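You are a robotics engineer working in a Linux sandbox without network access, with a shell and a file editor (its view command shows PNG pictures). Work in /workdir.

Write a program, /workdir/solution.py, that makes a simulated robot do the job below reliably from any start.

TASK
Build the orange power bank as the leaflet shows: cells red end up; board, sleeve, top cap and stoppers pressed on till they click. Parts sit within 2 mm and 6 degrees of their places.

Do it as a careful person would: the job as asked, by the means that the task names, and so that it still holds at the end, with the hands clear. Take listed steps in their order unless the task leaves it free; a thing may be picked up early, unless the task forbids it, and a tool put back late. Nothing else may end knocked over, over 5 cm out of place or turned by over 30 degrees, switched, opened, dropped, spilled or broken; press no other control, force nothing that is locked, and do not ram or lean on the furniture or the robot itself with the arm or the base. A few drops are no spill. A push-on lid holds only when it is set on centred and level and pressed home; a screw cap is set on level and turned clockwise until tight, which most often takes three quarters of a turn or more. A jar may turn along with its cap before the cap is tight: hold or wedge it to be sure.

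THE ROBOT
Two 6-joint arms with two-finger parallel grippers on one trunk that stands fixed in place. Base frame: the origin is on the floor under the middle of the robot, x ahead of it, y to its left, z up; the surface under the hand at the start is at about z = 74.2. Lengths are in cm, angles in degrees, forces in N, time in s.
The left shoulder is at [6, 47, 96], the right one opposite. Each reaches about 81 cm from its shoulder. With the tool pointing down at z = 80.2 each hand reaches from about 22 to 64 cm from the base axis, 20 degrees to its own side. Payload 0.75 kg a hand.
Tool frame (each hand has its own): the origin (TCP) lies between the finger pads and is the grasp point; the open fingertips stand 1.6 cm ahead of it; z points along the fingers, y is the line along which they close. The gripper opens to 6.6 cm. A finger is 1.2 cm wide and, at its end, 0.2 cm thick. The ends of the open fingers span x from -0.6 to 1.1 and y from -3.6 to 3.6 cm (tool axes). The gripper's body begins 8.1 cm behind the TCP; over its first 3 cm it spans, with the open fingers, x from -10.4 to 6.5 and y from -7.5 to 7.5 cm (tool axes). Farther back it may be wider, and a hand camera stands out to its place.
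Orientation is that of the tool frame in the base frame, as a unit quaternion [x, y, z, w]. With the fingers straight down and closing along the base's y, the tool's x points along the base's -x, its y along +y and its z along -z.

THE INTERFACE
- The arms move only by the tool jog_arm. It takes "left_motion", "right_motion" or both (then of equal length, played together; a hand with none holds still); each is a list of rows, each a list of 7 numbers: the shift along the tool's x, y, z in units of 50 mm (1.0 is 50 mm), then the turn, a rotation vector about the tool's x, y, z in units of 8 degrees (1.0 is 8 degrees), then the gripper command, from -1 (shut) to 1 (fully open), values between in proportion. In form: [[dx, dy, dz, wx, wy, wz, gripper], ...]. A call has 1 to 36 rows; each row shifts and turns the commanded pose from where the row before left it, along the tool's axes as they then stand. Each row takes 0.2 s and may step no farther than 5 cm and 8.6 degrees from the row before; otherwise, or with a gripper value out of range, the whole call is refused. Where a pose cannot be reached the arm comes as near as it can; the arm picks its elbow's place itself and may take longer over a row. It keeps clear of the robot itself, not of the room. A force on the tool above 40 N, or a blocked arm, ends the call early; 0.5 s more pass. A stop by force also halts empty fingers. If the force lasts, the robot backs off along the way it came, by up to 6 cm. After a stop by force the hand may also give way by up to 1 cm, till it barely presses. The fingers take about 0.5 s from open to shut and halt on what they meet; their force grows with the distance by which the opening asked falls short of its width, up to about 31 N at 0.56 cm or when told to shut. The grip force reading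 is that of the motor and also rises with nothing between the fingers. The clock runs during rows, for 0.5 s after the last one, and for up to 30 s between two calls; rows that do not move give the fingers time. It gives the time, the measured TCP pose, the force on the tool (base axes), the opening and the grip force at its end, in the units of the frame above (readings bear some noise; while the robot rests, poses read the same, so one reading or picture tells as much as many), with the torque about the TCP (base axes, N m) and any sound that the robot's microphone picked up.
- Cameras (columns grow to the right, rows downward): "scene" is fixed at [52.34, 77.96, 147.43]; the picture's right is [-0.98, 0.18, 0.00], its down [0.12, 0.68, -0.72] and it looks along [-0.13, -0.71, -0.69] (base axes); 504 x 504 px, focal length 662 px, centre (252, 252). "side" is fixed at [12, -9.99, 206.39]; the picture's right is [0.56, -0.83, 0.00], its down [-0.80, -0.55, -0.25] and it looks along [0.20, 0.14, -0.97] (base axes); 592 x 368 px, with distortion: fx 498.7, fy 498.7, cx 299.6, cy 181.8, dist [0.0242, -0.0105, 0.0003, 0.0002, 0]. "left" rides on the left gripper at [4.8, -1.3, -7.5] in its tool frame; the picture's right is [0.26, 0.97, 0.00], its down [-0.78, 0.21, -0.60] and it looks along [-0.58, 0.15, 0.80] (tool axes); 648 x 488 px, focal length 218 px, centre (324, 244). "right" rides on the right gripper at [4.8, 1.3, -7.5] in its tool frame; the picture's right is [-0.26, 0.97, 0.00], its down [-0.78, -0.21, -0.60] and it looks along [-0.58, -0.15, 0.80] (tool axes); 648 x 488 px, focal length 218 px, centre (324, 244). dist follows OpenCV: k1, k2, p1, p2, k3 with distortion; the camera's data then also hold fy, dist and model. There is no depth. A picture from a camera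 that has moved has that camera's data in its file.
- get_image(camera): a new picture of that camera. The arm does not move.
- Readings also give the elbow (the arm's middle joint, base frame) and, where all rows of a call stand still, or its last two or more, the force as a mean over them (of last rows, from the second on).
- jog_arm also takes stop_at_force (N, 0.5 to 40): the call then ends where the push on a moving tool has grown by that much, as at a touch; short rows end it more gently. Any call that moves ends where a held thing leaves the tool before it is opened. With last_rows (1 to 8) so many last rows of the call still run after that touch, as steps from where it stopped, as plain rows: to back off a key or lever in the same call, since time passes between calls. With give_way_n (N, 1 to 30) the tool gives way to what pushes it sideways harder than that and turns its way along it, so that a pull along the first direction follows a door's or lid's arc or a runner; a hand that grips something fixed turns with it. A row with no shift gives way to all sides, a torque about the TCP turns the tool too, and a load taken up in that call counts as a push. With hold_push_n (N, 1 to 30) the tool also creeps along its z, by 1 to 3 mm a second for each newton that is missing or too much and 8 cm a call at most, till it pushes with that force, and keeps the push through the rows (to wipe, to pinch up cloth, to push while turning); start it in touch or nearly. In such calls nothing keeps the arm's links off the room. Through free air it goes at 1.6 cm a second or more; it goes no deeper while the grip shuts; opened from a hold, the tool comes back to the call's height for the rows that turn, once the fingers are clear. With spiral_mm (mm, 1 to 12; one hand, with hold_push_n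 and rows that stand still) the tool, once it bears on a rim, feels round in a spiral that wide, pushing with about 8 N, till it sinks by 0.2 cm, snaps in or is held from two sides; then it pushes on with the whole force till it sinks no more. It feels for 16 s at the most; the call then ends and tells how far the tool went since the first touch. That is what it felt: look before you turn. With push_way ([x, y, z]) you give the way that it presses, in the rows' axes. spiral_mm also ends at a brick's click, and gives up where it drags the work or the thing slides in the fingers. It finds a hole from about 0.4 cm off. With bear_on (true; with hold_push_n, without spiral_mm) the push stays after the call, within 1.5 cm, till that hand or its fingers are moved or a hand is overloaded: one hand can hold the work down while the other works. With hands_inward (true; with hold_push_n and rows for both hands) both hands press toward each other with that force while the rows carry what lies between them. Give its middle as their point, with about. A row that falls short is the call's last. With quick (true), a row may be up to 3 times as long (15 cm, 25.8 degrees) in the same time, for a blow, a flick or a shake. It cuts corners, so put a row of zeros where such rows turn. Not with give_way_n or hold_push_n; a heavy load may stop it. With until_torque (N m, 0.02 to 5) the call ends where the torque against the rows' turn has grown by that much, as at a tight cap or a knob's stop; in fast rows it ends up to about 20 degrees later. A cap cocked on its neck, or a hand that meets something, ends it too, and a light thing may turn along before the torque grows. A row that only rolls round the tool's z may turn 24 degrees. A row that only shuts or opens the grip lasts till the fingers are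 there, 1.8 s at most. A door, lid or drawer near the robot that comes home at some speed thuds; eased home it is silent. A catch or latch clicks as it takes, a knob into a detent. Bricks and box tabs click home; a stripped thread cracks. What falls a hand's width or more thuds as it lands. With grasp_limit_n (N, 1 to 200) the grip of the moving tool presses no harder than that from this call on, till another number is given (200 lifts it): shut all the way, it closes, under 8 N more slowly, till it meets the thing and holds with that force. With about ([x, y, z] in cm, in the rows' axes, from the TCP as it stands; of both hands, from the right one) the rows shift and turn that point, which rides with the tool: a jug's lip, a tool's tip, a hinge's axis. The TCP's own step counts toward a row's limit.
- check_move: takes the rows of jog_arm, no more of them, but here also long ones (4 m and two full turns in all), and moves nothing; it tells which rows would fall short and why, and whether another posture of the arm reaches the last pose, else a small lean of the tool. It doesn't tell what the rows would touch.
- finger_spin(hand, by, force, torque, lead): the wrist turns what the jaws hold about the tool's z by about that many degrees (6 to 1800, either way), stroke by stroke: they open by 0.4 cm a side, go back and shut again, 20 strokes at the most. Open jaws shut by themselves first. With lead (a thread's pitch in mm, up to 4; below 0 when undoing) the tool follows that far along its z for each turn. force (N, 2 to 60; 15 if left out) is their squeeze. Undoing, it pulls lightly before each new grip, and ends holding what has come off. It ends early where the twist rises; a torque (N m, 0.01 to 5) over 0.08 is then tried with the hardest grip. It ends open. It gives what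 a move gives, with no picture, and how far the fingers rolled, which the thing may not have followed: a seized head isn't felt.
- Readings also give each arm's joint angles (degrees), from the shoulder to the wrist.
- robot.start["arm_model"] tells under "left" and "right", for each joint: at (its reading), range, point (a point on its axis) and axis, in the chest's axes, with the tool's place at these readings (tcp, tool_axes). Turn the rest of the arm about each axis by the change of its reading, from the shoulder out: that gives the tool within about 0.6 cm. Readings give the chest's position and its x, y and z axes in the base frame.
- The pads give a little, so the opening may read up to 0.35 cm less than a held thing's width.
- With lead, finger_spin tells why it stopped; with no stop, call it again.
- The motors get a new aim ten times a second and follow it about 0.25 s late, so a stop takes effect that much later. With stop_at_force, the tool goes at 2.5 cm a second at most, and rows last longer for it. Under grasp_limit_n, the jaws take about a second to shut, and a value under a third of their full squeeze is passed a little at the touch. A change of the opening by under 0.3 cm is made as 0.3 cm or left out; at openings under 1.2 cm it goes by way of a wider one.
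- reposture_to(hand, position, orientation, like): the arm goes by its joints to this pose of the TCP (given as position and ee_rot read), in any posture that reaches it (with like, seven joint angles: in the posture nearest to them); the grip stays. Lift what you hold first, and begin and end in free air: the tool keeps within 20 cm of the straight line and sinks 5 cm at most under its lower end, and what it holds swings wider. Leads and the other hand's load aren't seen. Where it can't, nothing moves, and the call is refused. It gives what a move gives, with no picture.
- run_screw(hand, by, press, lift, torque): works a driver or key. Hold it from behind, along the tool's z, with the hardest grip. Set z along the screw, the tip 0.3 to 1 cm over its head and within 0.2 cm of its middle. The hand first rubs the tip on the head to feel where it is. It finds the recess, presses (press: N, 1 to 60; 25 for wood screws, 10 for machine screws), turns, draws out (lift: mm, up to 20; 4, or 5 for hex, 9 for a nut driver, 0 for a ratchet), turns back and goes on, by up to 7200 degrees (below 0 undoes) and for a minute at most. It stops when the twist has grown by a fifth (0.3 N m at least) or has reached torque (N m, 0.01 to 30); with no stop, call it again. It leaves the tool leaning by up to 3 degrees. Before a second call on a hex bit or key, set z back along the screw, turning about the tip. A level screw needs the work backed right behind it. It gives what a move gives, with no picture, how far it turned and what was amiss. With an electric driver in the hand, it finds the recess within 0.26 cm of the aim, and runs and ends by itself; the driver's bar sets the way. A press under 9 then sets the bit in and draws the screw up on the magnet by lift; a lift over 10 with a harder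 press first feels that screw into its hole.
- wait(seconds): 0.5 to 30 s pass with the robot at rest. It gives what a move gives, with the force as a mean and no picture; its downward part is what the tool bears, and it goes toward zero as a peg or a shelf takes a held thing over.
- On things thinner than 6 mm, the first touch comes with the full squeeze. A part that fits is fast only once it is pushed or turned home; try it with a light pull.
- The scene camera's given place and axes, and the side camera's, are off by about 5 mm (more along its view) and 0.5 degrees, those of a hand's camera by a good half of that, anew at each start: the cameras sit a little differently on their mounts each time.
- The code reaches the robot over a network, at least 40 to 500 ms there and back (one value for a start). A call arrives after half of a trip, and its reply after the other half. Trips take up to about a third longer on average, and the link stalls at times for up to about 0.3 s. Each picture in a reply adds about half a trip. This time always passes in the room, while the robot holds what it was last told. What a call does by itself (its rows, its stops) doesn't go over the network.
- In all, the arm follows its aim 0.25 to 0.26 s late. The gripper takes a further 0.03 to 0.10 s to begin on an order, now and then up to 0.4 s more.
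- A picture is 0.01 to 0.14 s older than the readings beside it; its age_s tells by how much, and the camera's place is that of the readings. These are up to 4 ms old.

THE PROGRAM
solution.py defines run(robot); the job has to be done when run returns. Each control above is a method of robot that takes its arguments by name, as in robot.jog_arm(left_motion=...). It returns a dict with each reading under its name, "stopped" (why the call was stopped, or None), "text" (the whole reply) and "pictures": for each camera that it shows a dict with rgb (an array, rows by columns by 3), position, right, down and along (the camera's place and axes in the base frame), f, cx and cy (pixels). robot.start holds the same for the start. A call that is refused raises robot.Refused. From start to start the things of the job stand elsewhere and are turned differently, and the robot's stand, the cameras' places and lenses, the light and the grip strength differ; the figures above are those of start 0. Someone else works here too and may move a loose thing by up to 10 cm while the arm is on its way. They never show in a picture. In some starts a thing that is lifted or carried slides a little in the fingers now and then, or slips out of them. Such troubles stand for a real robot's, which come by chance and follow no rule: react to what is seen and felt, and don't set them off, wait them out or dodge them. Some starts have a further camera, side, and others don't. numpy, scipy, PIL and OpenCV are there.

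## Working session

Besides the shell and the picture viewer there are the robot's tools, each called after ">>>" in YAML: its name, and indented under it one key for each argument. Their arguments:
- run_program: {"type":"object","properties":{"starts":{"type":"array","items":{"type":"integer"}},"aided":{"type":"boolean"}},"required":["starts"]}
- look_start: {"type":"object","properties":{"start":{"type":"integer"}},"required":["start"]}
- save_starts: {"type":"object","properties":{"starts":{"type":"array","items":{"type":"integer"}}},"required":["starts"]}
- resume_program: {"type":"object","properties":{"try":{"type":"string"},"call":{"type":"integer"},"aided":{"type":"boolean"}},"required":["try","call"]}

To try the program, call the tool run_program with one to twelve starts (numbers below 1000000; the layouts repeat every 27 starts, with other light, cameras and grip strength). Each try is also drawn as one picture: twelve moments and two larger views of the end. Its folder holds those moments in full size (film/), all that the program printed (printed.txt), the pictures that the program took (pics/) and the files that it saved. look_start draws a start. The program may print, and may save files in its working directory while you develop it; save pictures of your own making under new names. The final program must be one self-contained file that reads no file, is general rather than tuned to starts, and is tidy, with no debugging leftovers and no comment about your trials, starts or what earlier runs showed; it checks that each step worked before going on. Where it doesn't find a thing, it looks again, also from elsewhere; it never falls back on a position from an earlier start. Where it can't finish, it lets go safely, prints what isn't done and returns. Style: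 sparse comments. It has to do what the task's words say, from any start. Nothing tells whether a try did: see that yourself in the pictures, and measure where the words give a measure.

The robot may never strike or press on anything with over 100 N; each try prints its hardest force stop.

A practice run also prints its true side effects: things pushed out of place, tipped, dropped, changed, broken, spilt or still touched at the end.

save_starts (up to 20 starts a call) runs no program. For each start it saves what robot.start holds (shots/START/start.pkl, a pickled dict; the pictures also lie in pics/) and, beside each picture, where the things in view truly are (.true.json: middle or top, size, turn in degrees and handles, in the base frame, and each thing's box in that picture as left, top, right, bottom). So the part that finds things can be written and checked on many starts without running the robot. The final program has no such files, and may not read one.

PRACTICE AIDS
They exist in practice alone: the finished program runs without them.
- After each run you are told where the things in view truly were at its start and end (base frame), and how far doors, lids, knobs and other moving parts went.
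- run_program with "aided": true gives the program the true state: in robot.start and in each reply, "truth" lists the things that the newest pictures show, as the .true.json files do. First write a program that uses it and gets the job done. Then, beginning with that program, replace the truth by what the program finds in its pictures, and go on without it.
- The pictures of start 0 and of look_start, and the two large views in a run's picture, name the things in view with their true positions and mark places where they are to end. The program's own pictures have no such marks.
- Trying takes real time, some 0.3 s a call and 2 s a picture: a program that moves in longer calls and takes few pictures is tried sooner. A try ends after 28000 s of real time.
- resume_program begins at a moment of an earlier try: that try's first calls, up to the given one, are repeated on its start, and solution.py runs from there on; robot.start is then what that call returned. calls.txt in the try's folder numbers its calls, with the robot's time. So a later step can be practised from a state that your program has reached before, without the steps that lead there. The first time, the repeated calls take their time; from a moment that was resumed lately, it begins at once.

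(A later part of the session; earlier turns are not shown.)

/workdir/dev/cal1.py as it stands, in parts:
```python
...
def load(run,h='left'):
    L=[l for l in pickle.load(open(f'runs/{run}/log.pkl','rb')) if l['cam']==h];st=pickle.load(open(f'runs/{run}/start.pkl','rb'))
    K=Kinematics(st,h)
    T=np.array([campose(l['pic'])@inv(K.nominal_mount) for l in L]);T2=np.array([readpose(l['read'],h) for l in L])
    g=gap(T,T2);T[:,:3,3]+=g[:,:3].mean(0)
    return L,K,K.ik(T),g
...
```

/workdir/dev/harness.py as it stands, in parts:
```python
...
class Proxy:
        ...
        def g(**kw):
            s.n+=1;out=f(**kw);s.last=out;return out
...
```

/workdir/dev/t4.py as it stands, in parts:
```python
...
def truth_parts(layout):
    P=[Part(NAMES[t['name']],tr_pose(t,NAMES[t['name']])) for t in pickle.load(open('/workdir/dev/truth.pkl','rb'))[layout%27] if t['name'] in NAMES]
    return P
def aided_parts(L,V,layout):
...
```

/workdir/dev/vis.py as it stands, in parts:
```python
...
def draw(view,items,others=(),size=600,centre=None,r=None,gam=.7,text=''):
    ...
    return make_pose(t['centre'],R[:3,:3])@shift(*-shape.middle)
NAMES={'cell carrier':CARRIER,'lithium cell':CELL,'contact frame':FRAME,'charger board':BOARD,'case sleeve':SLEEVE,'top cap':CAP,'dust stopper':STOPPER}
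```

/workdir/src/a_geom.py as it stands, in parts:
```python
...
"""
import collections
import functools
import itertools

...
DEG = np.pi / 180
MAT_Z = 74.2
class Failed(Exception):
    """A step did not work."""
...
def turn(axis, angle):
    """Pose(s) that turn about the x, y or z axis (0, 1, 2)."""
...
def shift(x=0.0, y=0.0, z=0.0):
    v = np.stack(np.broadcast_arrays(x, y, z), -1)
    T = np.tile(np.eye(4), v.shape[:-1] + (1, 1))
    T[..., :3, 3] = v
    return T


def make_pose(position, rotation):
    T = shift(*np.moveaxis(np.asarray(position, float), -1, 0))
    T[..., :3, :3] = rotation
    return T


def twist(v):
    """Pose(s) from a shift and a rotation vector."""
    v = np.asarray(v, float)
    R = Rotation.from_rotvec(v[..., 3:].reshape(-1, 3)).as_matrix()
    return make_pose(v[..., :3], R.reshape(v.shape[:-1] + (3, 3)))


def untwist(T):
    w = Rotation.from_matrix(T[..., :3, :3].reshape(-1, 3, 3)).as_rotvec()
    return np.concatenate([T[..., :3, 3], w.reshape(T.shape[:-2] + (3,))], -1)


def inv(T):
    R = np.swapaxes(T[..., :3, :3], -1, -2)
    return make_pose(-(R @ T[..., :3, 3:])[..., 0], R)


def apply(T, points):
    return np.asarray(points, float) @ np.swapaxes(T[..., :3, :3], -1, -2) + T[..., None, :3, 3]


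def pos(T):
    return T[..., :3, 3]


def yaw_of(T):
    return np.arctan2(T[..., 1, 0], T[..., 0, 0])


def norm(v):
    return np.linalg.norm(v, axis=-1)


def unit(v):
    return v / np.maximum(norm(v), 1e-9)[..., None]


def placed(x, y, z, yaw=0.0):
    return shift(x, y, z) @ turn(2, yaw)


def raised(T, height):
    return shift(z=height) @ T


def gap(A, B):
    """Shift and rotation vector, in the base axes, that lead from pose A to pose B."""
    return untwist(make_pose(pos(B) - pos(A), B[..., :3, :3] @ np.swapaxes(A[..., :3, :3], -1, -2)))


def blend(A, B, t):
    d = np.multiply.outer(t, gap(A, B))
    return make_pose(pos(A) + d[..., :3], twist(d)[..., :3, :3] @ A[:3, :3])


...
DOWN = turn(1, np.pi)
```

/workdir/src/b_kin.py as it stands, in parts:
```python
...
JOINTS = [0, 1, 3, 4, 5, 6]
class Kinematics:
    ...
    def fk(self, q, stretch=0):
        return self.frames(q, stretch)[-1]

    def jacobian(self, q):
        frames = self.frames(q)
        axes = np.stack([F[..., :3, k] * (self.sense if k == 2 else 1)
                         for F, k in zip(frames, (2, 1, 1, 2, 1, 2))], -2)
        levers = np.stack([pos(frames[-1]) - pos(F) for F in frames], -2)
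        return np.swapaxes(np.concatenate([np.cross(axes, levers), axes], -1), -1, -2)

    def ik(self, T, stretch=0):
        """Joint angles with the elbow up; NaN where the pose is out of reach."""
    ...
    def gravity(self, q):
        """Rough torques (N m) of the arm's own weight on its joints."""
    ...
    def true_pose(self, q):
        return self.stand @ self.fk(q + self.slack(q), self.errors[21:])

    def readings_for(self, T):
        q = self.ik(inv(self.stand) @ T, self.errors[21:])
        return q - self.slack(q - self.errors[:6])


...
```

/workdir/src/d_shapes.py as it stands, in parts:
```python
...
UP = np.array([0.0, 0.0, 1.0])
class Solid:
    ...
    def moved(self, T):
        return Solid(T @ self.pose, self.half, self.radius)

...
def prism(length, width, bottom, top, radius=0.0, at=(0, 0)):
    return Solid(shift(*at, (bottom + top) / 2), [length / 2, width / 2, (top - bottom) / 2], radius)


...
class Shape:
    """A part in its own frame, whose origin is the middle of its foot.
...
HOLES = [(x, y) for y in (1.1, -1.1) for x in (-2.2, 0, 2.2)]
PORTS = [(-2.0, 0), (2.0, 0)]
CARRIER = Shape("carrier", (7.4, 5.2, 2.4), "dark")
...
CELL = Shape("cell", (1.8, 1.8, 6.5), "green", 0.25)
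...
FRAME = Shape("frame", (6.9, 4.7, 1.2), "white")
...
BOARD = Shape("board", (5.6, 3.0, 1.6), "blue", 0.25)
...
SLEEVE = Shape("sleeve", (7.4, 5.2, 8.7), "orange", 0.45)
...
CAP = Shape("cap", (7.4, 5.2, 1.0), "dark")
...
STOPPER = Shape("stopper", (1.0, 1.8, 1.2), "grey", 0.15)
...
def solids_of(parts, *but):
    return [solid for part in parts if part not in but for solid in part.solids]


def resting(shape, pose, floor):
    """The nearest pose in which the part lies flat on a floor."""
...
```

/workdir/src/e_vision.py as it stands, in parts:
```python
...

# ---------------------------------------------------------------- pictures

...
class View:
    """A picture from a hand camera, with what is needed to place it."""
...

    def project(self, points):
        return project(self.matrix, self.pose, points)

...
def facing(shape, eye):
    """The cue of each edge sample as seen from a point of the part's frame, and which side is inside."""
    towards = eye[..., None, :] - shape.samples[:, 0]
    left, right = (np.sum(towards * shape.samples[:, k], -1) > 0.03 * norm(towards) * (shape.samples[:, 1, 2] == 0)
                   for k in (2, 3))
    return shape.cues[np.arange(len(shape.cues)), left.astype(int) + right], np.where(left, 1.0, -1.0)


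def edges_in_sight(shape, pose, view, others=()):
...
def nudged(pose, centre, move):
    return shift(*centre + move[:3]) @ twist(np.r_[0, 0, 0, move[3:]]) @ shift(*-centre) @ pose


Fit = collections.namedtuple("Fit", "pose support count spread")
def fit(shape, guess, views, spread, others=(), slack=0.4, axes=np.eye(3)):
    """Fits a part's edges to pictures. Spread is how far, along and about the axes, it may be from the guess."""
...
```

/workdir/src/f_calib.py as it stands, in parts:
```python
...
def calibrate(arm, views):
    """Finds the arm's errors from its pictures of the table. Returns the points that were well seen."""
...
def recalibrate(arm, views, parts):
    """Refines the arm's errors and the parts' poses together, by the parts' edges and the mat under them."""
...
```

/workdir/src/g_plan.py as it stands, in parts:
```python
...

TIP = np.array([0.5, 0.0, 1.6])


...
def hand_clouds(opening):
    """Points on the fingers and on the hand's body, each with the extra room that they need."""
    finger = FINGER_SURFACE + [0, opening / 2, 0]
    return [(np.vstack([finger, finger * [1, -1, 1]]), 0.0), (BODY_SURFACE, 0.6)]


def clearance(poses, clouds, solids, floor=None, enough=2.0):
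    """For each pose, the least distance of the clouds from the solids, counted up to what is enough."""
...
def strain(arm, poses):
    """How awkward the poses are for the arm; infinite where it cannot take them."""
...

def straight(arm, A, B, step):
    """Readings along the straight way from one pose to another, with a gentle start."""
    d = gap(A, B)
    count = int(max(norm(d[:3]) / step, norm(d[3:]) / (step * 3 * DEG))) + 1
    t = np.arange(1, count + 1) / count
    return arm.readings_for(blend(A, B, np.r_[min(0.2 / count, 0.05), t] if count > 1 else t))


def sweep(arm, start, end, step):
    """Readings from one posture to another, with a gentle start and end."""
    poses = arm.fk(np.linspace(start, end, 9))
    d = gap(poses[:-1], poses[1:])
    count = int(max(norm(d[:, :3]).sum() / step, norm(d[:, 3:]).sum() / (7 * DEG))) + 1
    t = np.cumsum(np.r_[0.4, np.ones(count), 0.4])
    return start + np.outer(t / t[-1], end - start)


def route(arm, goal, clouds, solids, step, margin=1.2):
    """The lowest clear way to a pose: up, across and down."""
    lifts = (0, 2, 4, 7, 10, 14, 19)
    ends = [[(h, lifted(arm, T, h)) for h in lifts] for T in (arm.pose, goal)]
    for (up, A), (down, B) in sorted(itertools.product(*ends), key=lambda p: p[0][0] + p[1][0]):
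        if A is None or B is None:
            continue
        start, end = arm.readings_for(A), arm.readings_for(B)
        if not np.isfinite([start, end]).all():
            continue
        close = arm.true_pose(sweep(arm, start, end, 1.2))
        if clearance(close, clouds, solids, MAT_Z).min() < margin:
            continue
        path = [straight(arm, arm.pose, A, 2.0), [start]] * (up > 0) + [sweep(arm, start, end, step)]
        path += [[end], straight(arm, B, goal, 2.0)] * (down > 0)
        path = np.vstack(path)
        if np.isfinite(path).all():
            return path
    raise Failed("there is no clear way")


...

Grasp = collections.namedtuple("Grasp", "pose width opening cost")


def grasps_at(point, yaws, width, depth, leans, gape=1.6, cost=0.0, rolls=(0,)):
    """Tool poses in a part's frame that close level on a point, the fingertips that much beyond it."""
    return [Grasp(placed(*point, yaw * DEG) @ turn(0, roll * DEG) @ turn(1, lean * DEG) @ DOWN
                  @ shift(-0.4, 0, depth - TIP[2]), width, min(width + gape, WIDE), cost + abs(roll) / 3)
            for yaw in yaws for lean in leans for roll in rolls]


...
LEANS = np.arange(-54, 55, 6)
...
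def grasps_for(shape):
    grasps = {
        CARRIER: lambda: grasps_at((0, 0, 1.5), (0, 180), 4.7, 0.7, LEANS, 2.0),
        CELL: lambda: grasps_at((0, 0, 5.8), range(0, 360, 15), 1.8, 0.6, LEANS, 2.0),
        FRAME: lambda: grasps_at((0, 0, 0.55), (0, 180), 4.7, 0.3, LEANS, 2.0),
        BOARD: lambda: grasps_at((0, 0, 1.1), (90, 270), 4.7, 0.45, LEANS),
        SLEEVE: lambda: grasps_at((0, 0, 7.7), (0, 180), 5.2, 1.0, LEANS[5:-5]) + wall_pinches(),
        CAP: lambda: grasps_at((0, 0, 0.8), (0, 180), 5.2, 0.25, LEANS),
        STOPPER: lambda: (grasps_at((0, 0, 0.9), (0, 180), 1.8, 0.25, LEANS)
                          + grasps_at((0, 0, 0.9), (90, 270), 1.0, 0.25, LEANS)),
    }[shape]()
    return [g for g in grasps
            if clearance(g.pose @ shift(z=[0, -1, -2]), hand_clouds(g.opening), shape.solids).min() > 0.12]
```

```bash
cd /workdir; cat > src/c_arm.py <<'E'
from b_kin import *  #DEV


# ---------------------------------------------------------------- one arm and its gripper

ROW_UNITS = np.array([5, 5, 5, 8 * DEG, 8 * DEG, 8 * DEG])
WIDE = 6.6
FRICTION_BAND = np.array([0.14, 0.20, 0.42, 0.12, 0.20, 0.12]) * DEG
STIFFNESS = np.array([280, 280, 230, 110, 110, 60])  # N m per radian


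class Arm(Kinematics):
    """Moves one hand to true poses, making up for the friction in its joints."""

    def __init__(self, robot, side):
        super().__init__(robot.start, side)
        self.robot, self.side = robot, side
        self.grip = WIDE
        self.clicks = 0
        self.note(robot.start)
        self.aim = self.fk(self.q)
        self.way = np.zeros(6)
        self.bias = np.zeros((2, 6))

    def note(self, reply):
        side = self.side
        q = np.array(reply[side + "_joint angles"])[JOINTS] * DEG
        read = make_pose(reply[side + "_position"], Rotation.from_quat(reply[side + "_ee_rot"]).as_matrix())
        trust = 1 / np.array([0.02] * 3 + [0.05 * DEG] * 3 + [0.035 * DEG] * 6)
        A = np.vstack([self.jacobian(q), np.eye(6)]) * trust[:, None]
        self.q = q + np.linalg.lstsq(A, np.r_[gap(self.fk(q), read), np.zeros(6)] * trust, rcond=None)[0]
        self.opening = reply[side + "_opening"]
        self.force = np.array(reply[side + "_force"])
        self.stopped = reply["stopped"]
        self.clicks += "click" in reply["text"]
        trace(self, reply)  #DBG

    @property
    def pose(self):
        return self.true_pose(self.q)

    def lag(self, q, way):
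        """How far the order has to lead each joint when it moves that way."""
        lag = FRICTION_BAND * way + self.bias[1] * (1 + way) / 2 + self.bias[0] * (1 - way) / 2
        lag[1] += (way[1] - 1) * abs(self.gravity(q)[1]) * 0.09 * DEG
        return lag

    def send(self, orders, rest=0, **options):
        """Plays joint orders as rows. Tells whether all of them ran."""
        if not np.isfinite(orders).all():
            raise Failed("the way is out of reach")
        rows = []
        for goal in self.fk(orders):
            size = np.abs(gap(self.aim, goal))
            count = int(max(norm(size[:3]) / 4.8, norm(size[3:]) / (8.4 * DEG))) + 1
            for T in blend(self.aim, goal, np.arange(1, count + 1) / count):
                rows.append(np.round(untwist(inv(self.aim) @ T) / ROW_UNITS, 3))
                self.aim = self.aim @ twist(rows[-1] * ROW_UNITS)
        rows = [[*map(float, row), 2 * self.grip / WIDE - 1] for row in rows + [np.zeros(6)] * rest]
        for first in range(0, len(rows), 36):
            self.note(self.robot.jog_arm(**{self.side + "_motion": rows[first:first + 36]}, **options))
            if self.stopped:
                self.aim = self.fk(self.q)
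                self.way *= 0
                return False
        return True

    def follow(self, path, learn=0.3, **options):
        """Leads the joints along a path of readings; those that are to stay keep their orders."""
        if not np.isfinite(path).all():
            raise Failed("the way is out of reach")
        moving = np.abs(np.array(path) - self.q).max(0) > 0.02 * DEG
        orders, kept, last = [], self.ik(self.aim), self.q
        for q in path:
            self.way = np.clip(self.way + moving * (q - last) / (0.03 * DEG), -1, 1)
            orders.append(np.where(moving, q + self.lag(q, self.way), kept))
            last = q
        if not self.send(np.array(orders), **options):
            return False
        miss = learn * moving * np.clip(last - self.q, -0.4 * DEG, 0.4 * DEG) * [1, 1, 1, 0.5, 0.5, 0.5]
        self.bias += miss * np.where([self.way < 0, self.way > 0], 1, 0.3)
        return True

    def straight(self, A, B, step):
        """Readings along the straight way from one pose to another, with a gentle start."""
        d = gap(A, B)
        count = int(max(norm(d[:3]) / step, norm(d[3:]) / (step * 3 * DEG))) + 1
        t = np.arange(1, count + 1) / count
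        return self.readings_for(blend(A, B, np.r_[min(0.2 / count, 0.05), t] if count > 1 else t))

    def sweep(self, start, end, step):
        """Readings from one posture to another, with a gentle start and end."""
        poses = self.fk(np.linspace(start, end, 9))
        d = gap(poses[:-1], poses[1:])
        count = int(max(norm(d[:, :3]).sum() / step, norm(d[:, 3:]).sum() / (7 * DEG))) + 1
        t = np.cumsum(np.r_[0.4, np.ones(count), 0.4])
        return start + np.outer(t / t[-1], end - start)

    def line(self, goal, step=1.0, **options):
        return self.follow(self.straight(self.pose, goal, step), rest=1, **options)

    def place_of(self, point):
        return apply(self.pose, point)[0]

    def levered(self, q, point, place):
        """Readings that bring a point of the tool to a place with the wrist left as it is."""
        q = q.copy()
        for _ in range(2):
            T, J = self.true_pose(q), self.jacobian(q)
            here = apply(T, point)[0]
            q[:3] += np.linalg.solve(J[:3, :3] + np.cross(J[3:, :3].T, here - pos(T)).T, place - here)
        return q

    def nudge(self, point, place, learn=0.5):
        """A small step by the big joints alone, as the wrist's joints stick and jump."""
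        q = self.levered(self.q, point, place)
        if abs(q[0] - self.q[0]) < 0.06 * DEG:
            q[0] = self.q[0]
        if not self.follow([q], learn, rest=1):
            raise Failed("the hand met something")
        return self.place_of(point) - place

    def poised(self, goal, point, offset):
        """The pose from which a nudge, against the offset, leads to the goal."""
        return self.true_pose(self.levered(self.readings_for(goal), point, apply(goal, point)[0] + offset))

    def press(self, point, enough, most=31.0):
        """Pushes straight down at a point of the tool, harder step by step, till there is enough of it."""
        order, idle = self.ik(self.aim), self.force[2]
        J = self.jacobian(self.q)
        lever = J[2] + np.cross(J[3:].T, self.place_of(point) - pos(self.pose))[:, 2]
        start, push = self.q, 0.0
        while not enough() and self.force[2] - min(idle, 0) < most - 1.5 and push < 2 * most:
            push += np.clip(most - self.force[2], 2, 6)
            if not self.send(np.array([order - push * lever / 100 / STIFFNESS]), rest=1):
                return enough()
            note("   push %.0f" % push, self.force, gap(self.true_pose(start), self.pose)[:3], self.clicks)  #DBG
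        self.way *= 0
        self.send(np.array([self.q + self.lag(self.q, self.way)]))
        return enough()

    def set_grip(self, opening):
        self.grip = float(np.clip(opening, 0, WIDE))
        self.send(np.zeros((0, 6)), rest=2)
E
cat >> src/a_geom.py <<'E'
def note(*a): print(*a, flush=True)  #DBG
def trace(arm, reply):  #DBG
    odd = [l for l in reply["text"].splitlines() if not l.startswith(("left_", "right_", "t:", "chest"))]  #DBG
    odd = [l for l in odd if l.strip() not in ("done", "") and "force on the tool changed" not in l]  #DBG
    if odd: note("   TEXT", " | ".join(odd)[:300])  #DBG
    arm.grip_force = reply[arm.side + "_gripper_force"]  #DBG
E
python3 - <<'E'
s=open('/workdir/src/g_plan.py').read()
a=s.index('def straight(');b=s.index('def route(')
s=s[:a]+s[b:]
s=s.replace('sweep(arm, ','arm.sweep(').replace('straight(arm, ','arm.straight(')
s=s.replace("grasps_at((0, 0, 5.8), range(0, 360, 15), 1.8, 0.6, LEANS, 2.0)","grasps_at((0, 0, 5.9), range(0, 360, 15), 1.8, 0.5, LEANS, 2.0)")
s=s.replace('def route(arm, goal, clouds, solids, step, margin=1.2):','def route(arm, goal, clouds, solids, floor, step, margin=1.2):').replace("clearance(close, clouds, solids, MAT_Z)","clearance(close, clouds, solids, floor)")
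s=s.replace('Grasp = collections.namedtuple("Grasp", "pose width opening cost")','Grasp = collections.namedtuple("Grasp", "pose width opening cost")\nPlan = collections.namedtuple("Plan", "cost grasp goal")')
s+='''

def crowding(room):
    return np.where(room > 0.1, 0.6 / np.maximum(room, 0.1), np.inf)


def plan_move(arm, part, goals, solids, release=(0.0,), goal_costs=0.0):
    """The best hold for taking the part to one of the goals. It may be let go at these heights above it."""
    grasps, goals = grasps_for(part.shape), np.array(goals)
    picks = part.pose @ np.array([g.pose for g in grasps])
    costs = strain(arm, picks) + [g.cost for g in grasps]
    best = Plan(np.inf, None, None)
    for i in np.argsort(costs):
        grasp, cost = grasps[i], costs[i]
        if cost >= best.cost - 0.8:
            break
        way = picks[i] @ shift(z=[0, -1, -2.5, -BACK_OFF])
        if not np.isfinite(strain(arm, np.array([way[-1], raised(way[0], 2.5)]))).all():
            continue
        cost += crowding(clearance(way, hand_clouds(grasp.opening), solids, MAT_Z - 0.3).min())
        places = goals @ grasp.pose
        totals = cost + goal_costs + (strain(arm, places) + strain(arm, raised(places, 3))) / 2
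        open_clouds = hand_clouds(grasp.width + 0.6)
        for k in np.argsort(totals)[:12]:
            if totals[k] >= best.cost - 0.3:
                break
            rooms = clearance(shift(z=release) @ places[k] @ shift(z=[[0], [-1.5]]).reshape(2, 1, 4, 4)[0], open_clouds,
                              solids, MAT_Z - 0.3)
            total = totals[k] + np.min(crowding(rooms).clip(0.3) + np.array(release))
            if total < best.cost:
                best = Plan(total, grasp, k)
    return best
'''
s=s.replace('''            rooms = clearance(shift(z=release) @ places[k] @ shift(z=[[0], [-1.5]]).reshape(2, 1, 4, 4)[0], open_clouds,
                              solids, MAT_Z - 0.3)
''','''            rooms = clearance(shift(z=release) @ places[k], open_clouds, solids, MAT_Z - 0.3)
''').replace("TIP = np.array([0.5, 0.0, 1.6])","TIP = np.array([0.5, 0.0, 1.6])\nBACK_OFF = 4.0")
open('/workdir/src/g_plan.py','w').write(s)
s=open('/workdir/src/d_shapes.py').read()
s+='''

def merged(parts, pose):
    """Several parts as one shape, in the frame that has this pose."""
    whole = Shape("stack", (7.4, 5.2, 7.0), parts[-1].shape.colour)
    for part in parts:
        T = inv(pose) @ part.pose
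        samples = part.shape.samples @ T[:3, :3].T
        samples[:, 0] += pos(T)
        whole.samples = np.concatenate([whole.samples, samples])
        whole.cues = np.concatenate([whole.cues, part.shape.cues])
        whole.solids += [solid.moved(T) for solid in part.shape.solids]
    return whole
'''
open('/workdir/src/d_shapes.py','w').write(s)
s=open('/workdir/src/e_vision.py').read()
s=s.replace("(shape.samples[:, 1, 2] == 0)","(np.abs(shape.samples[:, 1, 2]) < 0.5)")
open('/workdir/src/e_vision.py','w').write(s)
E
cat > src/h_hand.py <<'E'
from g_plan import *  #DEV


# ---------------------------------------------------------------- handling

class Lost(Failed):
    """Something is not where it was believed to be."""


class Hand(Arm):
    """An arm that looks, and that keeps itself and what it holds clear of the things on the table."""

    def __init__(self, robot, side, table):
        super().__init__(robot, side)
        self.table = table
        self.held = self.hold = self.grasp = None

    def look(self):
        view = View(self, self.robot.get_image(camera=self.side)["pictures"][self.side])
        if self.held:
            self.held.pose = self.pose @ self.hold
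        log_view(self, view)  #DBG
        return view

    def clouds(self):
        clouds = hand_clouds(max(self.grip, self.opening))
        if self.held:
            clouds.append((apply(self.hold, self.held.shape.surface), 0.0))
        return clouds

    def travel(self, goal, floor=MAT_Z):
        path = route(self, goal, self.clouds(), self.table.solids(self.held), floor, 2.5 if self.held else 4.0)
        if not self.follow(path, rest=1):
            raise Lost("the arm was stopped on its way")

    def close_in(self, goal, point, way, tolerance=0.1):
        """Covers the last centimetre to a pose along a way, correcting as it goes."""
        place = apply(goal, point)[0]
        if not self.line(self.poised(goal, point, -way)):
            raise Lost("the hand met something")
        self.nudge(point, place - 0.5 * way)
        for _ in range(3):
            miss = self.nudge(point, place)
            if norm(miss) < tolerance:
                break
        return miss

    def see(self, part, view):
        """Corrects a loose part's pose by a close picture."""
        level = [0.04, 0.01, 0.01]
        spread = [0.6, 0.6, *level, 0.01 if part.shape is CELL and part.pose[2, 2] > 0.7 else 0.2]
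        result = fit(part.shape, part.pose, [view], spread, self.table.solids(part), 0.5)
        show(view, part.shape, result, self.table.solids(part), "see", part.pose)  #DBG
        if result.support < 0.5 or result.count < 25:
            raise Lost(f"the {part.shape.name} is not where it was")
        part.pose = result.pose

    def see_held(self, view):
        """Finds how the part sits in the fingers."""
        part, best = self.held, None
        pivot = shift(*TIP - [0, 0, 0.5])
        for lean, slide in [(0, 0), (0, 0.5), (10, 0.2), (-10, 0.2), (22, 0.2), (-22, 0.2), (0, 1.0)]:
            guess = view.tool @ pivot @ shift(z=slide) @ turn(1, lean * DEG) @ inv(pivot) @ self.hold
            result = fit(part.shape, guess, [view], [0.25, 0.06, 0.15, 0.02, 0.1, 0.02], self.table.solids(part),
                         0.4, view.tool[:3, :3])
            if best is None or result.support > best.support + 0.03:
                best = result
            if best.support > 0.68:
                break
        show(view, part.shape, best, self.table.solids(part), "held", view.tool @ self.hold)  #DBG
        if best.support < 0.45:
            raise Lost(f"the {part.shape.name} is not in the fingers")
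        part.pose, self.hold = best.pose, inv(view.tool) @ best.pose

    def pick(self, part, grasp):
        self.grip = grasp.opening
        for _ in range(2):
            before = part.pose
            self.travel(part.pose @ grasp.pose @ shift(z=-BACK_OFF))
            self.see(part, self.look())
            if norm(gap(before @ grasp.pose, part.pose @ grasp.pose)[:3]) < 0.5:
                break
        goal = part.pose @ grasp.pose
        miss = self.close_in(goal, TIP, goal[:3, 2])
        seen = untwist(inv(self.pose) @ goal)
        self.set_grip(0)
        note("  grip", miss, seen[3:] / DEG, self.opening, self.grip_force)  #DBG
        if not -0.45 < self.opening - grasp.width < 0.25:
            self.set_grip(grasp.opening)
            self.line(self.pose @ shift(z=-BACK_OFF))
            raise Lost(f"the fingers missed the {part.shape.name}")
        # The fingers centre the part and turn it square.
        self.held, self.grasp, self.hold = part, grasp, twist(seen * [1, 0, 1, 0, 1, 0]) @ inv(grasp.pose)
        part.seat = None
        if not self.line(raised(self.pose, 2.5)):
            raise Lost(f"the {part.shape.name} did not come up")
        self.see_held(self.look())

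    def release(self, gape=1.2):
        """Opens the fingers a little and backs away."""
        part, self.held = self.held, None
        part.pose = self.pose @ self.hold
        self.set_grip(self.grasp.width + gape)
        self.line(self.pose @ shift(z=-2.0))
        self.grip = WIDE if self.grasp.width > 0.5 else self.grip
        self.line(self.pose @ shift(z=2.0 - BACK_OFF - 0.5))

    def put_down(self, goal):
        part = self.held
        self.travel(raised(goal, 2.0) @ inv(self.hold))
        self.see_held(self.look())
        point = pos(self.hold @ shift(*part.shape.middle))
        self.close_in(raised(goal, 0.25) @ inv(self.hold), point, -UP, 0.25)
        self.nudge(point, self.place_of(point) - (pos(self.pose @ self.hold)[2] - pos(goal)[2] + 0.1) * UP, learn=0)
        self.release(1.8)
        part.pose = resting(part.shape, part.pose, MAT_Z)
        self.see(part, self.look())
E
cat > src/j_task.py <<'E'
from h_hand import *  #DEV


# ---------------------------------------------------------------- the job

# Per step: the part, its seat on the carrier, how far above the seat it first has to fit,
# how far above it clears the stack, and whether it clicks.
Step = collections.namedtuple("Step", "name shape seat entry above clicks")
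STEPS = ([Step(f"cell {k + 1}", CELL, shift(*HOLES[hole], 0.48), 1.92, 1.92, False)
          for k, hole in enumerate((1, 0, 2, 4, 3, 5))]
         + [Step("contact frame", FRAME, shift(z=6.5), 0.5, 0.5, False),
            Step("board", BOARD, shift(z=7.52), 0.25, 0.25, True),
            Step("sleeve", SLEEVE, shift(z=0.4), 6.95, 8.8, True),
            Step("top cap", CAP, shift(z=8.65), 0.45, 0.45, True)]
         + [Step(f"stopper {k + 1}", STOPPER, shift(*port, 9.15), 0.5, 0.5, True) for k, port in enumerate(PORTS)])
# What each part is lined up with; the first of them bears it.
GUIDES = {CELL: (CARRIER, CELL), FRAME: (CARRIER, CELL), BOARD: (FRAME,), SLEEVE: (FRAME, BOARD),
          CAP: (SLEEVE,), STOPPER: (CAP, SLEEVE)}


def spins(pose, shape):
    """The poses in which an upright part looks the same."""
    return pose @ turn(2, np.arange(0, 360, 15 if shape is CELL else 180) * DEG)


class Builder:
    def __init__(self, robot, table):
        self.table = table
        self.left, self.right = Hand(robot, "left", table), Hand(robot, "right", table)

    def guides(self, step):
        return [part for shape in GUIDES[step.shape] for part in self.table.built() if part.shape is shape]

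    def seat_pose(self, step, seat):
        """Where a seat is, going by the part that bears it."""
        base = self.guides(step)[0]
        frame = base.pose @ inv(base.seat)
        return placed(*pos(frame)[:2], MAT_Z, yaw_of(frame)) @ shift(z=pos(frame)[2] - MAT_Z) @ seat

    def see_stack(self, parts, view):
        """Follows the stack where it has slid to, by some of its parts."""
        pose = self.table.carrier.pose
        shape, others = merged(parts, pose), self.table.solids(*parts)
        result = fit(shape, pose, [view], [0.5, 0.5, 0.015, 0.001, 0.001, 0.1], others, 0.45)
        show(view, shape, result, others, "stack", pose)  #DBG
        if result.support < 0.42 or result.count < 25:
            raise Lost("the stack is not where it was")
        move = gap(pose, result.pose)
        self.table.move_stack(nudged(pose, pos(pose), move * [1, 1, 0, 0, 0, 1]))

    def lookout(self, step, over):
        """A pose near the one over the seat from which the stack is seen past the held part."""
        hand, pose = self.left, self.table.carrier.pose
        shape = merged(self.guides(step), pose)
        back = -unit(over[:3, 0] * [1, 1, 0])
        offsets = np.array([back * far + UP * high for far in (0, 2, 4, 6) for high in (0, 2.0)])
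        poses = shift(*offsets.T) @ over
        costs = strain(hand, poses) / 20 + norm(offsets) / 25
        costs[clearance(poses, hand.clouds(), self.table.solids(hand.held), MAT_Z) < 0.7] += 10
        others = self.table.solids(hand.held, *self.guides(step))
        for k in np.flatnonzero(np.isfinite(costs)):
            held = [solid.moved(poses[k] @ hand.hold) for solid in hand.held.shape.solids]
            points = edges_in_sight(shape, pose, self.table.last_view.moved_to(poses[k]), others + held)[0]
            costs[k] -= np.log(len(points) + 10)
        return poses[costs.argmin()]

    def enter(self, step, seat):
        """Lines the held part up over its seat and starts it in."""
        hand = self.left
        for _ in range(6):
            over = raised(self.seat_pose(step, seat), step.above + 1.3) @ inv(hand.hold)
            hand.travel(self.lookout(step, over))
            view = hand.look()
            hand.see_held(view)
            self.see_stack(self.guides(step), view)
            goal, point = self.seat_pose(step, seat), pos(hand.hold)
            hand.travel(raised(goal, step.above + 1.5) @ inv(hand.hold), margin=0.5)
            for _ in range(3):
                miss = hand.close_in(raised(goal, step.entry + 0.2) @ inv(hand.hold), point, -UP, 0.09)
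                if norm(miss[:2]) < 0.12:
                    break
            depth = min(step.entry + 0.1, 0.5)
            miss2 = hand.nudge(point, pos(raised(goal, step.entry - depth)), learn=0)
            note("  enter", miss, miss2, hand.force)  #DBG
            if miss2[2] < 0.5 * depth or step.entry < 0.3:
                return
            hand.line(raised(hand.pose, 1.2))
        raise Failed(f"the {step.name} does not go in")

    def lower(self, step, seat):
        """Takes the part down to its seat, or as far as the fingers have room."""
        hand = self.left
        height = pos(hand.pose @ hand.hold)[2] - pos(self.seat_pose(step, seat))[2]
        poses = shift(z=-np.arange(0.0, max(height, 0) + 0.15, 0.15)[1:]) @ hand.pose
        if step.shape is CELL:
            room = clearance(poses, hand_clouds(hand.opening + 0.5), self.table.solids(hand.held))
            poses = poses[np.minimum.accumulate(room) > 0.08]
        if len(poses):
            hand.line(poses[-1], 0.45, learn=0, stop_at_force=14)
        note("  lower", pos(inv(self.seat_pose(step, seat)) @ hand.pose @ hand.hold), hand.force, hand.stopped)  #DBG

    def install(self, step, part):
        hand = self.left
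        seats = spins(step.seat, step.shape)
        plan = plan_move(hand, part, self.seat_pose(step, seats), self.table.solids(part),
                         (0.0, 0.6, 1.25) if step.shape is CELL else (0.0,))
        seat = seats[plan.goal]
        note("==", step.name, "%.1f" % plan.cost, "lean %.0f" % (np.arccos(-plan.grasp.pose[2, 2]) / DEG))  #DBG
        hand.pick(part, plan.grasp)
        clicks = hand.clicks
        self.enter(step, seat)
        self.lower(step, seat)
        if step.clicks:
            hand.press(pos(hand.hold), lambda: hand.clicks > clicks)
        note("  rest", pos(inv(self.seat_pose(step, seat)) @ hand.pose @ hand.hold), hand.force)  #DBG
        hand.release(0.6 if step.shape is CELL else 1.2)
        if step.shape is CELL:
            part.pose = self.seat_pose(step, seat)
        view = hand.look()
        result = fit(part.shape, part.pose, [view], [0.2, 0.2, 0.3, 0.03, 0.03, 0.03], self.table.solids(part), 0.5)
        show(view, part.shape, result, self.table.solids(part), "after", self.seat_pose(step, seat))  #DBG
        part.pose = self.seat_pose(step, seat)
        if step.shape is not CELL:
            part.pose = nudged(part.pose, pos(part.pose), gap(part.pose, result.pose) * [1, 1, 0, 0, 0, 1])
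        part.seat = seat
E
python3 - <<'E'
s=open('/workdir/src/h_hand.py').read()
s=s.replace('''    def travel(self, goal, floor=MAT_Z):
        path = route(self, goal, self.clouds(), self.table.solids(self.held), floor, 2.5 if self.held else 4.0)
''','''    def travel(self, goal, floor=MAT_Z, margin=1.2):
        path = route(self, goal, self.clouds(), self.table.solids(self.held), floor, 2.5 if self.held else 4.0, margin)
''').replace('''        log_view(self, view)  #DBG
''','''        self.table.last_view = view
        log_view(self, view)  #DBG
''')
open('/workdir/src/h_hand.py','w').write(s)
s=open('/workdir/src/g_plan.py').read()
s=s.replace('step, margin=1.2):','step, margin):')
open('/workdir/src/g_plan.py','w').write(s)
s=open('/workdir/src/e_vision.py').read()
s=s.replace('''    def project(self, points):''','''    def moved_to(self, tool):
        view = copy.copy(self)
        view.tool, view.pose = tool, tool @ self.arm.mount
        return view

    def project(self, points):''')
s+='''COUNT = [0]  #DBG
def log_view(hand, view):  #DBG
    import pickle; COUNT[0] += 1  #DBG
    pickle.dump(dict(q=view.q, png=cv2.imencode(".png", view.rgb)[1], opening=hand.opening, errors=hand.errors, side=hand.side, held=hand.held and hand.table.parts.index(hand.held), parts=[(p.shape.name, p.pose) for p in hand.table.parts]), open("view%03d.pkl" % COUNT[0], "wb"))  #DBG
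def show(view, shape, result, others, tag, before):  #DBG
    import vis; d = gap(before @ shift(*shape.middle), result.pose @ shift(*shape.middle))  #DBG
    note("  %s %s #%d" % (tag, shape.name, COUNT[0]), d[:3], np.round(d[3:] / DEG, 1), "%.2f" % result.support, result.count)  #DBG
    cv2.imwrite("dbg_%03d_%s.jpg" % (COUNT[0], tag), vis.draw(view, [(shape, result.pose)], others, 500))  #DBG
'''
open('/workdir/src/e_vision.py','w').write(s)
s=open('/workdir/src/a_geom.py').read()
s=s.replace('import collections\n','import collections\nimport copy\n')
open('/workdir/src/a_geom.py','w').write(s)
E
cat > dev/proto.py <<'E'
from t4 import *
from j_task import *
import e_vision
SURVEY = np.array([
    [25, 14, 107, 18, 73, 4], [26, -2, 135, 32, 57, -7], [-4, -1, 133, 24, 48, -42], [37, 33, 78, -21, 84, -62],
    [34, 22, 100, -28, 77, -86], [27, 21, 102, -33, 47, -143], [53, 38, 68, -25, 64, -99], [49, 55, 40, -32, 85, -53],
    [56, 48, 53, 19, 89, 16], [45, 52, 46, 25, 76, 91], [43, 38, 69, -1, 41, 133], [47, 31, 82, 19, 45, 118],
    [27, 14, 112, 29, 41, 75], [3, 2, 119, 9, 38, 134]]) * DEG
class Table:
    def __init__(s): s.parts=[];s.fix=[prism(20,120,60,84,at=(7,0))]
    def solids(s,*but): return solids_of(s.parts,*but)+s.fix
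    def built(s): return [p for p in s.parts if p.seat is not None]
    @property
    def carrier(s): return s.parts[0]
    def move_stack(s,pose):
        M=pose@inv(s.carrier.pose)
        for p in s.built(): p.pose=M@p.pose
SH={s.name:s for s in NAMES.values()}
Shape.__reduce__=lambda s:(shape_named,(s.name,))
def shape_named(n): return SH[n]
def save(B,name):
    B.count=e_vision.COUNT[0];pickle.dump(B,open(f'state_{name}.pkl','wb'));print('saved',name,'call',B.left.robot.n,flush=True)
def resume(robot,path):
    B=pickle.load(open('/workdir/runs/'+path,'rb'));B.left.robot=B.right.robot=Proxy(robot,B.left.robot.n);e_vision.COUNT[0]=B.count;return B
def begin(robot):
    tb=Table();B=Builder(Proxy(robot),tb);L=B.left;B.right.line(shift(22,-35,110)@DOWN,4);V=[]
    for q in SURVEY:
        L.follow(L.sweep(L.q,q,4),rest=1);V.append(L.look())
    calibrate(L,V);tb.parts,_=aided_parts(L,V,int(os.getcwd().split('start')[1].split('_')[0]));recalibrate(L,V,tb.parts)
    tb.carrier.seat=np.eye(4);tb.carrier.pose=resting(CARRIER,tb.carrier.pose,MAT_Z)
    return B
E
cat > solution.py <<'E'
import sys; sys.path.insert(0,'/workdir/dev')
from proto import *
def run(robot):
    B=begin(robot);save(B,'survey');P=B.table.parts
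    for k,step in enumerate(STEPS[:8]):
        B.install(step,P[6-k] if k<6 else P[k+1]);save(B,str(k))
E
python3 - <<'E'
import sys;sys.path.insert(0,'/workdir/dev')
import os;os.chdir('/tmp')
from proto import *
import h_hand,j_task
st=pickle.load(open('/workdir/shots/14/start.pkl','rb'))
class R:
    start=st;Refused=Exception
    def jog_arm(s,**k):
        r=dict(st);h=B.left;T=h.aim;r['left_position']=pos(T);r['left_ee_rot']=Rotation.from_matrix(T[:3,:3]).as_quat();r['left_joint angles']=np.insert(h.ik(T),2,0)/DEG;r['left_opening']=h.grip or W[0];return r
    def get_image(s,**k): return st
h_hand.fit=j_task.fit=lambda shape,guess,*a:Fit(guess,.9,100,np.zeros(6))
h_hand.show=j_task.show=j_task.note=h_hand.note=lambda *a:0
import c_arm;c_arm.note=lambda *a:0
B=Builder(Proxy(R()),Table());P=B.table.parts=truth_parts(14);P[0].seat=np.eye(4)
for k,step in enumerate(STEPS[:8]):
    W=[1.7 if k<6 else 4.6];t=time.time();B.install(step,P[6-k] if k<6 else P[k+1]);print(k,time.time()-t,B.left.robot.n)
save(B,'x')
E
```

```text
0 0.2401409149169922 22
1 0.4212937355041504 42
2 1.0793790817260742 62
3 0.6141149997711182 82
4 4.067577838897705 102
5 4.03337287902832 122
6 0.2484755516052246 142
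7 0.22118186950683594 173
saved x call 173
```

```bash
cd /workdir; ls; ls src dev runs; wc -l src/*.py dev/*.py; cat solution.py
```

```text
__pycache__
dev
mont.py
pics
runs
shots
solution.py
src
start0
v
dev:
__pycache__
a1.py
an1.py
an2.py
an3.py
an4.py
an5.py
an6.py
an7.py
an8.py
an9.py
cal1.py
dims.py
fing.py
harness.py
kin0.py
m2.py
meas.py
proto.py
raw.py
sfm.py
svy.py
t1.pkl
t1.py
t2.py
t3.py
t4.py
t5.py
truth.pkl
vis.py

runs:
003_start2
004_start0
005_start0
006_start0
006_start8
007_start0
007_start8
008_start8
009_start0
011_start0
011_start13
011_start8
012_start0
012_start13
013_start0
013_start1
013_start13
013_start8
014_start0
014_start14
014_start8
015_start14
016_start14
017_start14
018_start0
018_start13
018_start8

src:
__pycache__
a_geom.py
b_kin.py
c_arm.py
d_shapes.py
e_vision.py
f_calib.py
g_plan.py
h_hand.py
j_task.py
   120 src/a_geom.py
   102 src/b_kin.py
   144 src/c_arm.py
   208 src/d_shapes.py
   173 src/e_vision.py
   146 src/f_calib.py
   158 src/g_plan.py
   118 src/h_hand.py
   125 src/j_task.py
     8 dev/a1.py
    27 dev/an1.py
    46 dev/an2.py
    39 dev/an3.py
    43 dev/an4.py
    17 dev/an5.py
    15 dev/an6.py
     9 dev/an7.py
     5 dev/an8.py
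     9 dev/an9.py
    45 dev/cal1.py
    44 dev/dims.py
    16 dev/fing.py
    14 dev/harness.py
    67 dev/kin0.py
     4 dev/m2.py
    26 dev/meas.py
    31 dev/proto.py
    30 dev/raw.py
   101 dev/sfm.py
    58 dev/svy.py
    19 dev/t1.py
    18 dev/t2.py
    13 dev/t3.py
    28 dev/t4.py
    23 dev/t5.py
    31 dev/vis.py
  2080 total
import sys; sys.path.insert(0,'/workdir/dev')
from proto import *
def run(robot):
    B=begin(robot);save(B,'survey');P=B.table.parts
    for k,step in enumerate(STEPS[:8]):
        B.install(step,P[6-k] if k<6 else P[k+1]);save(B,str(k))
```

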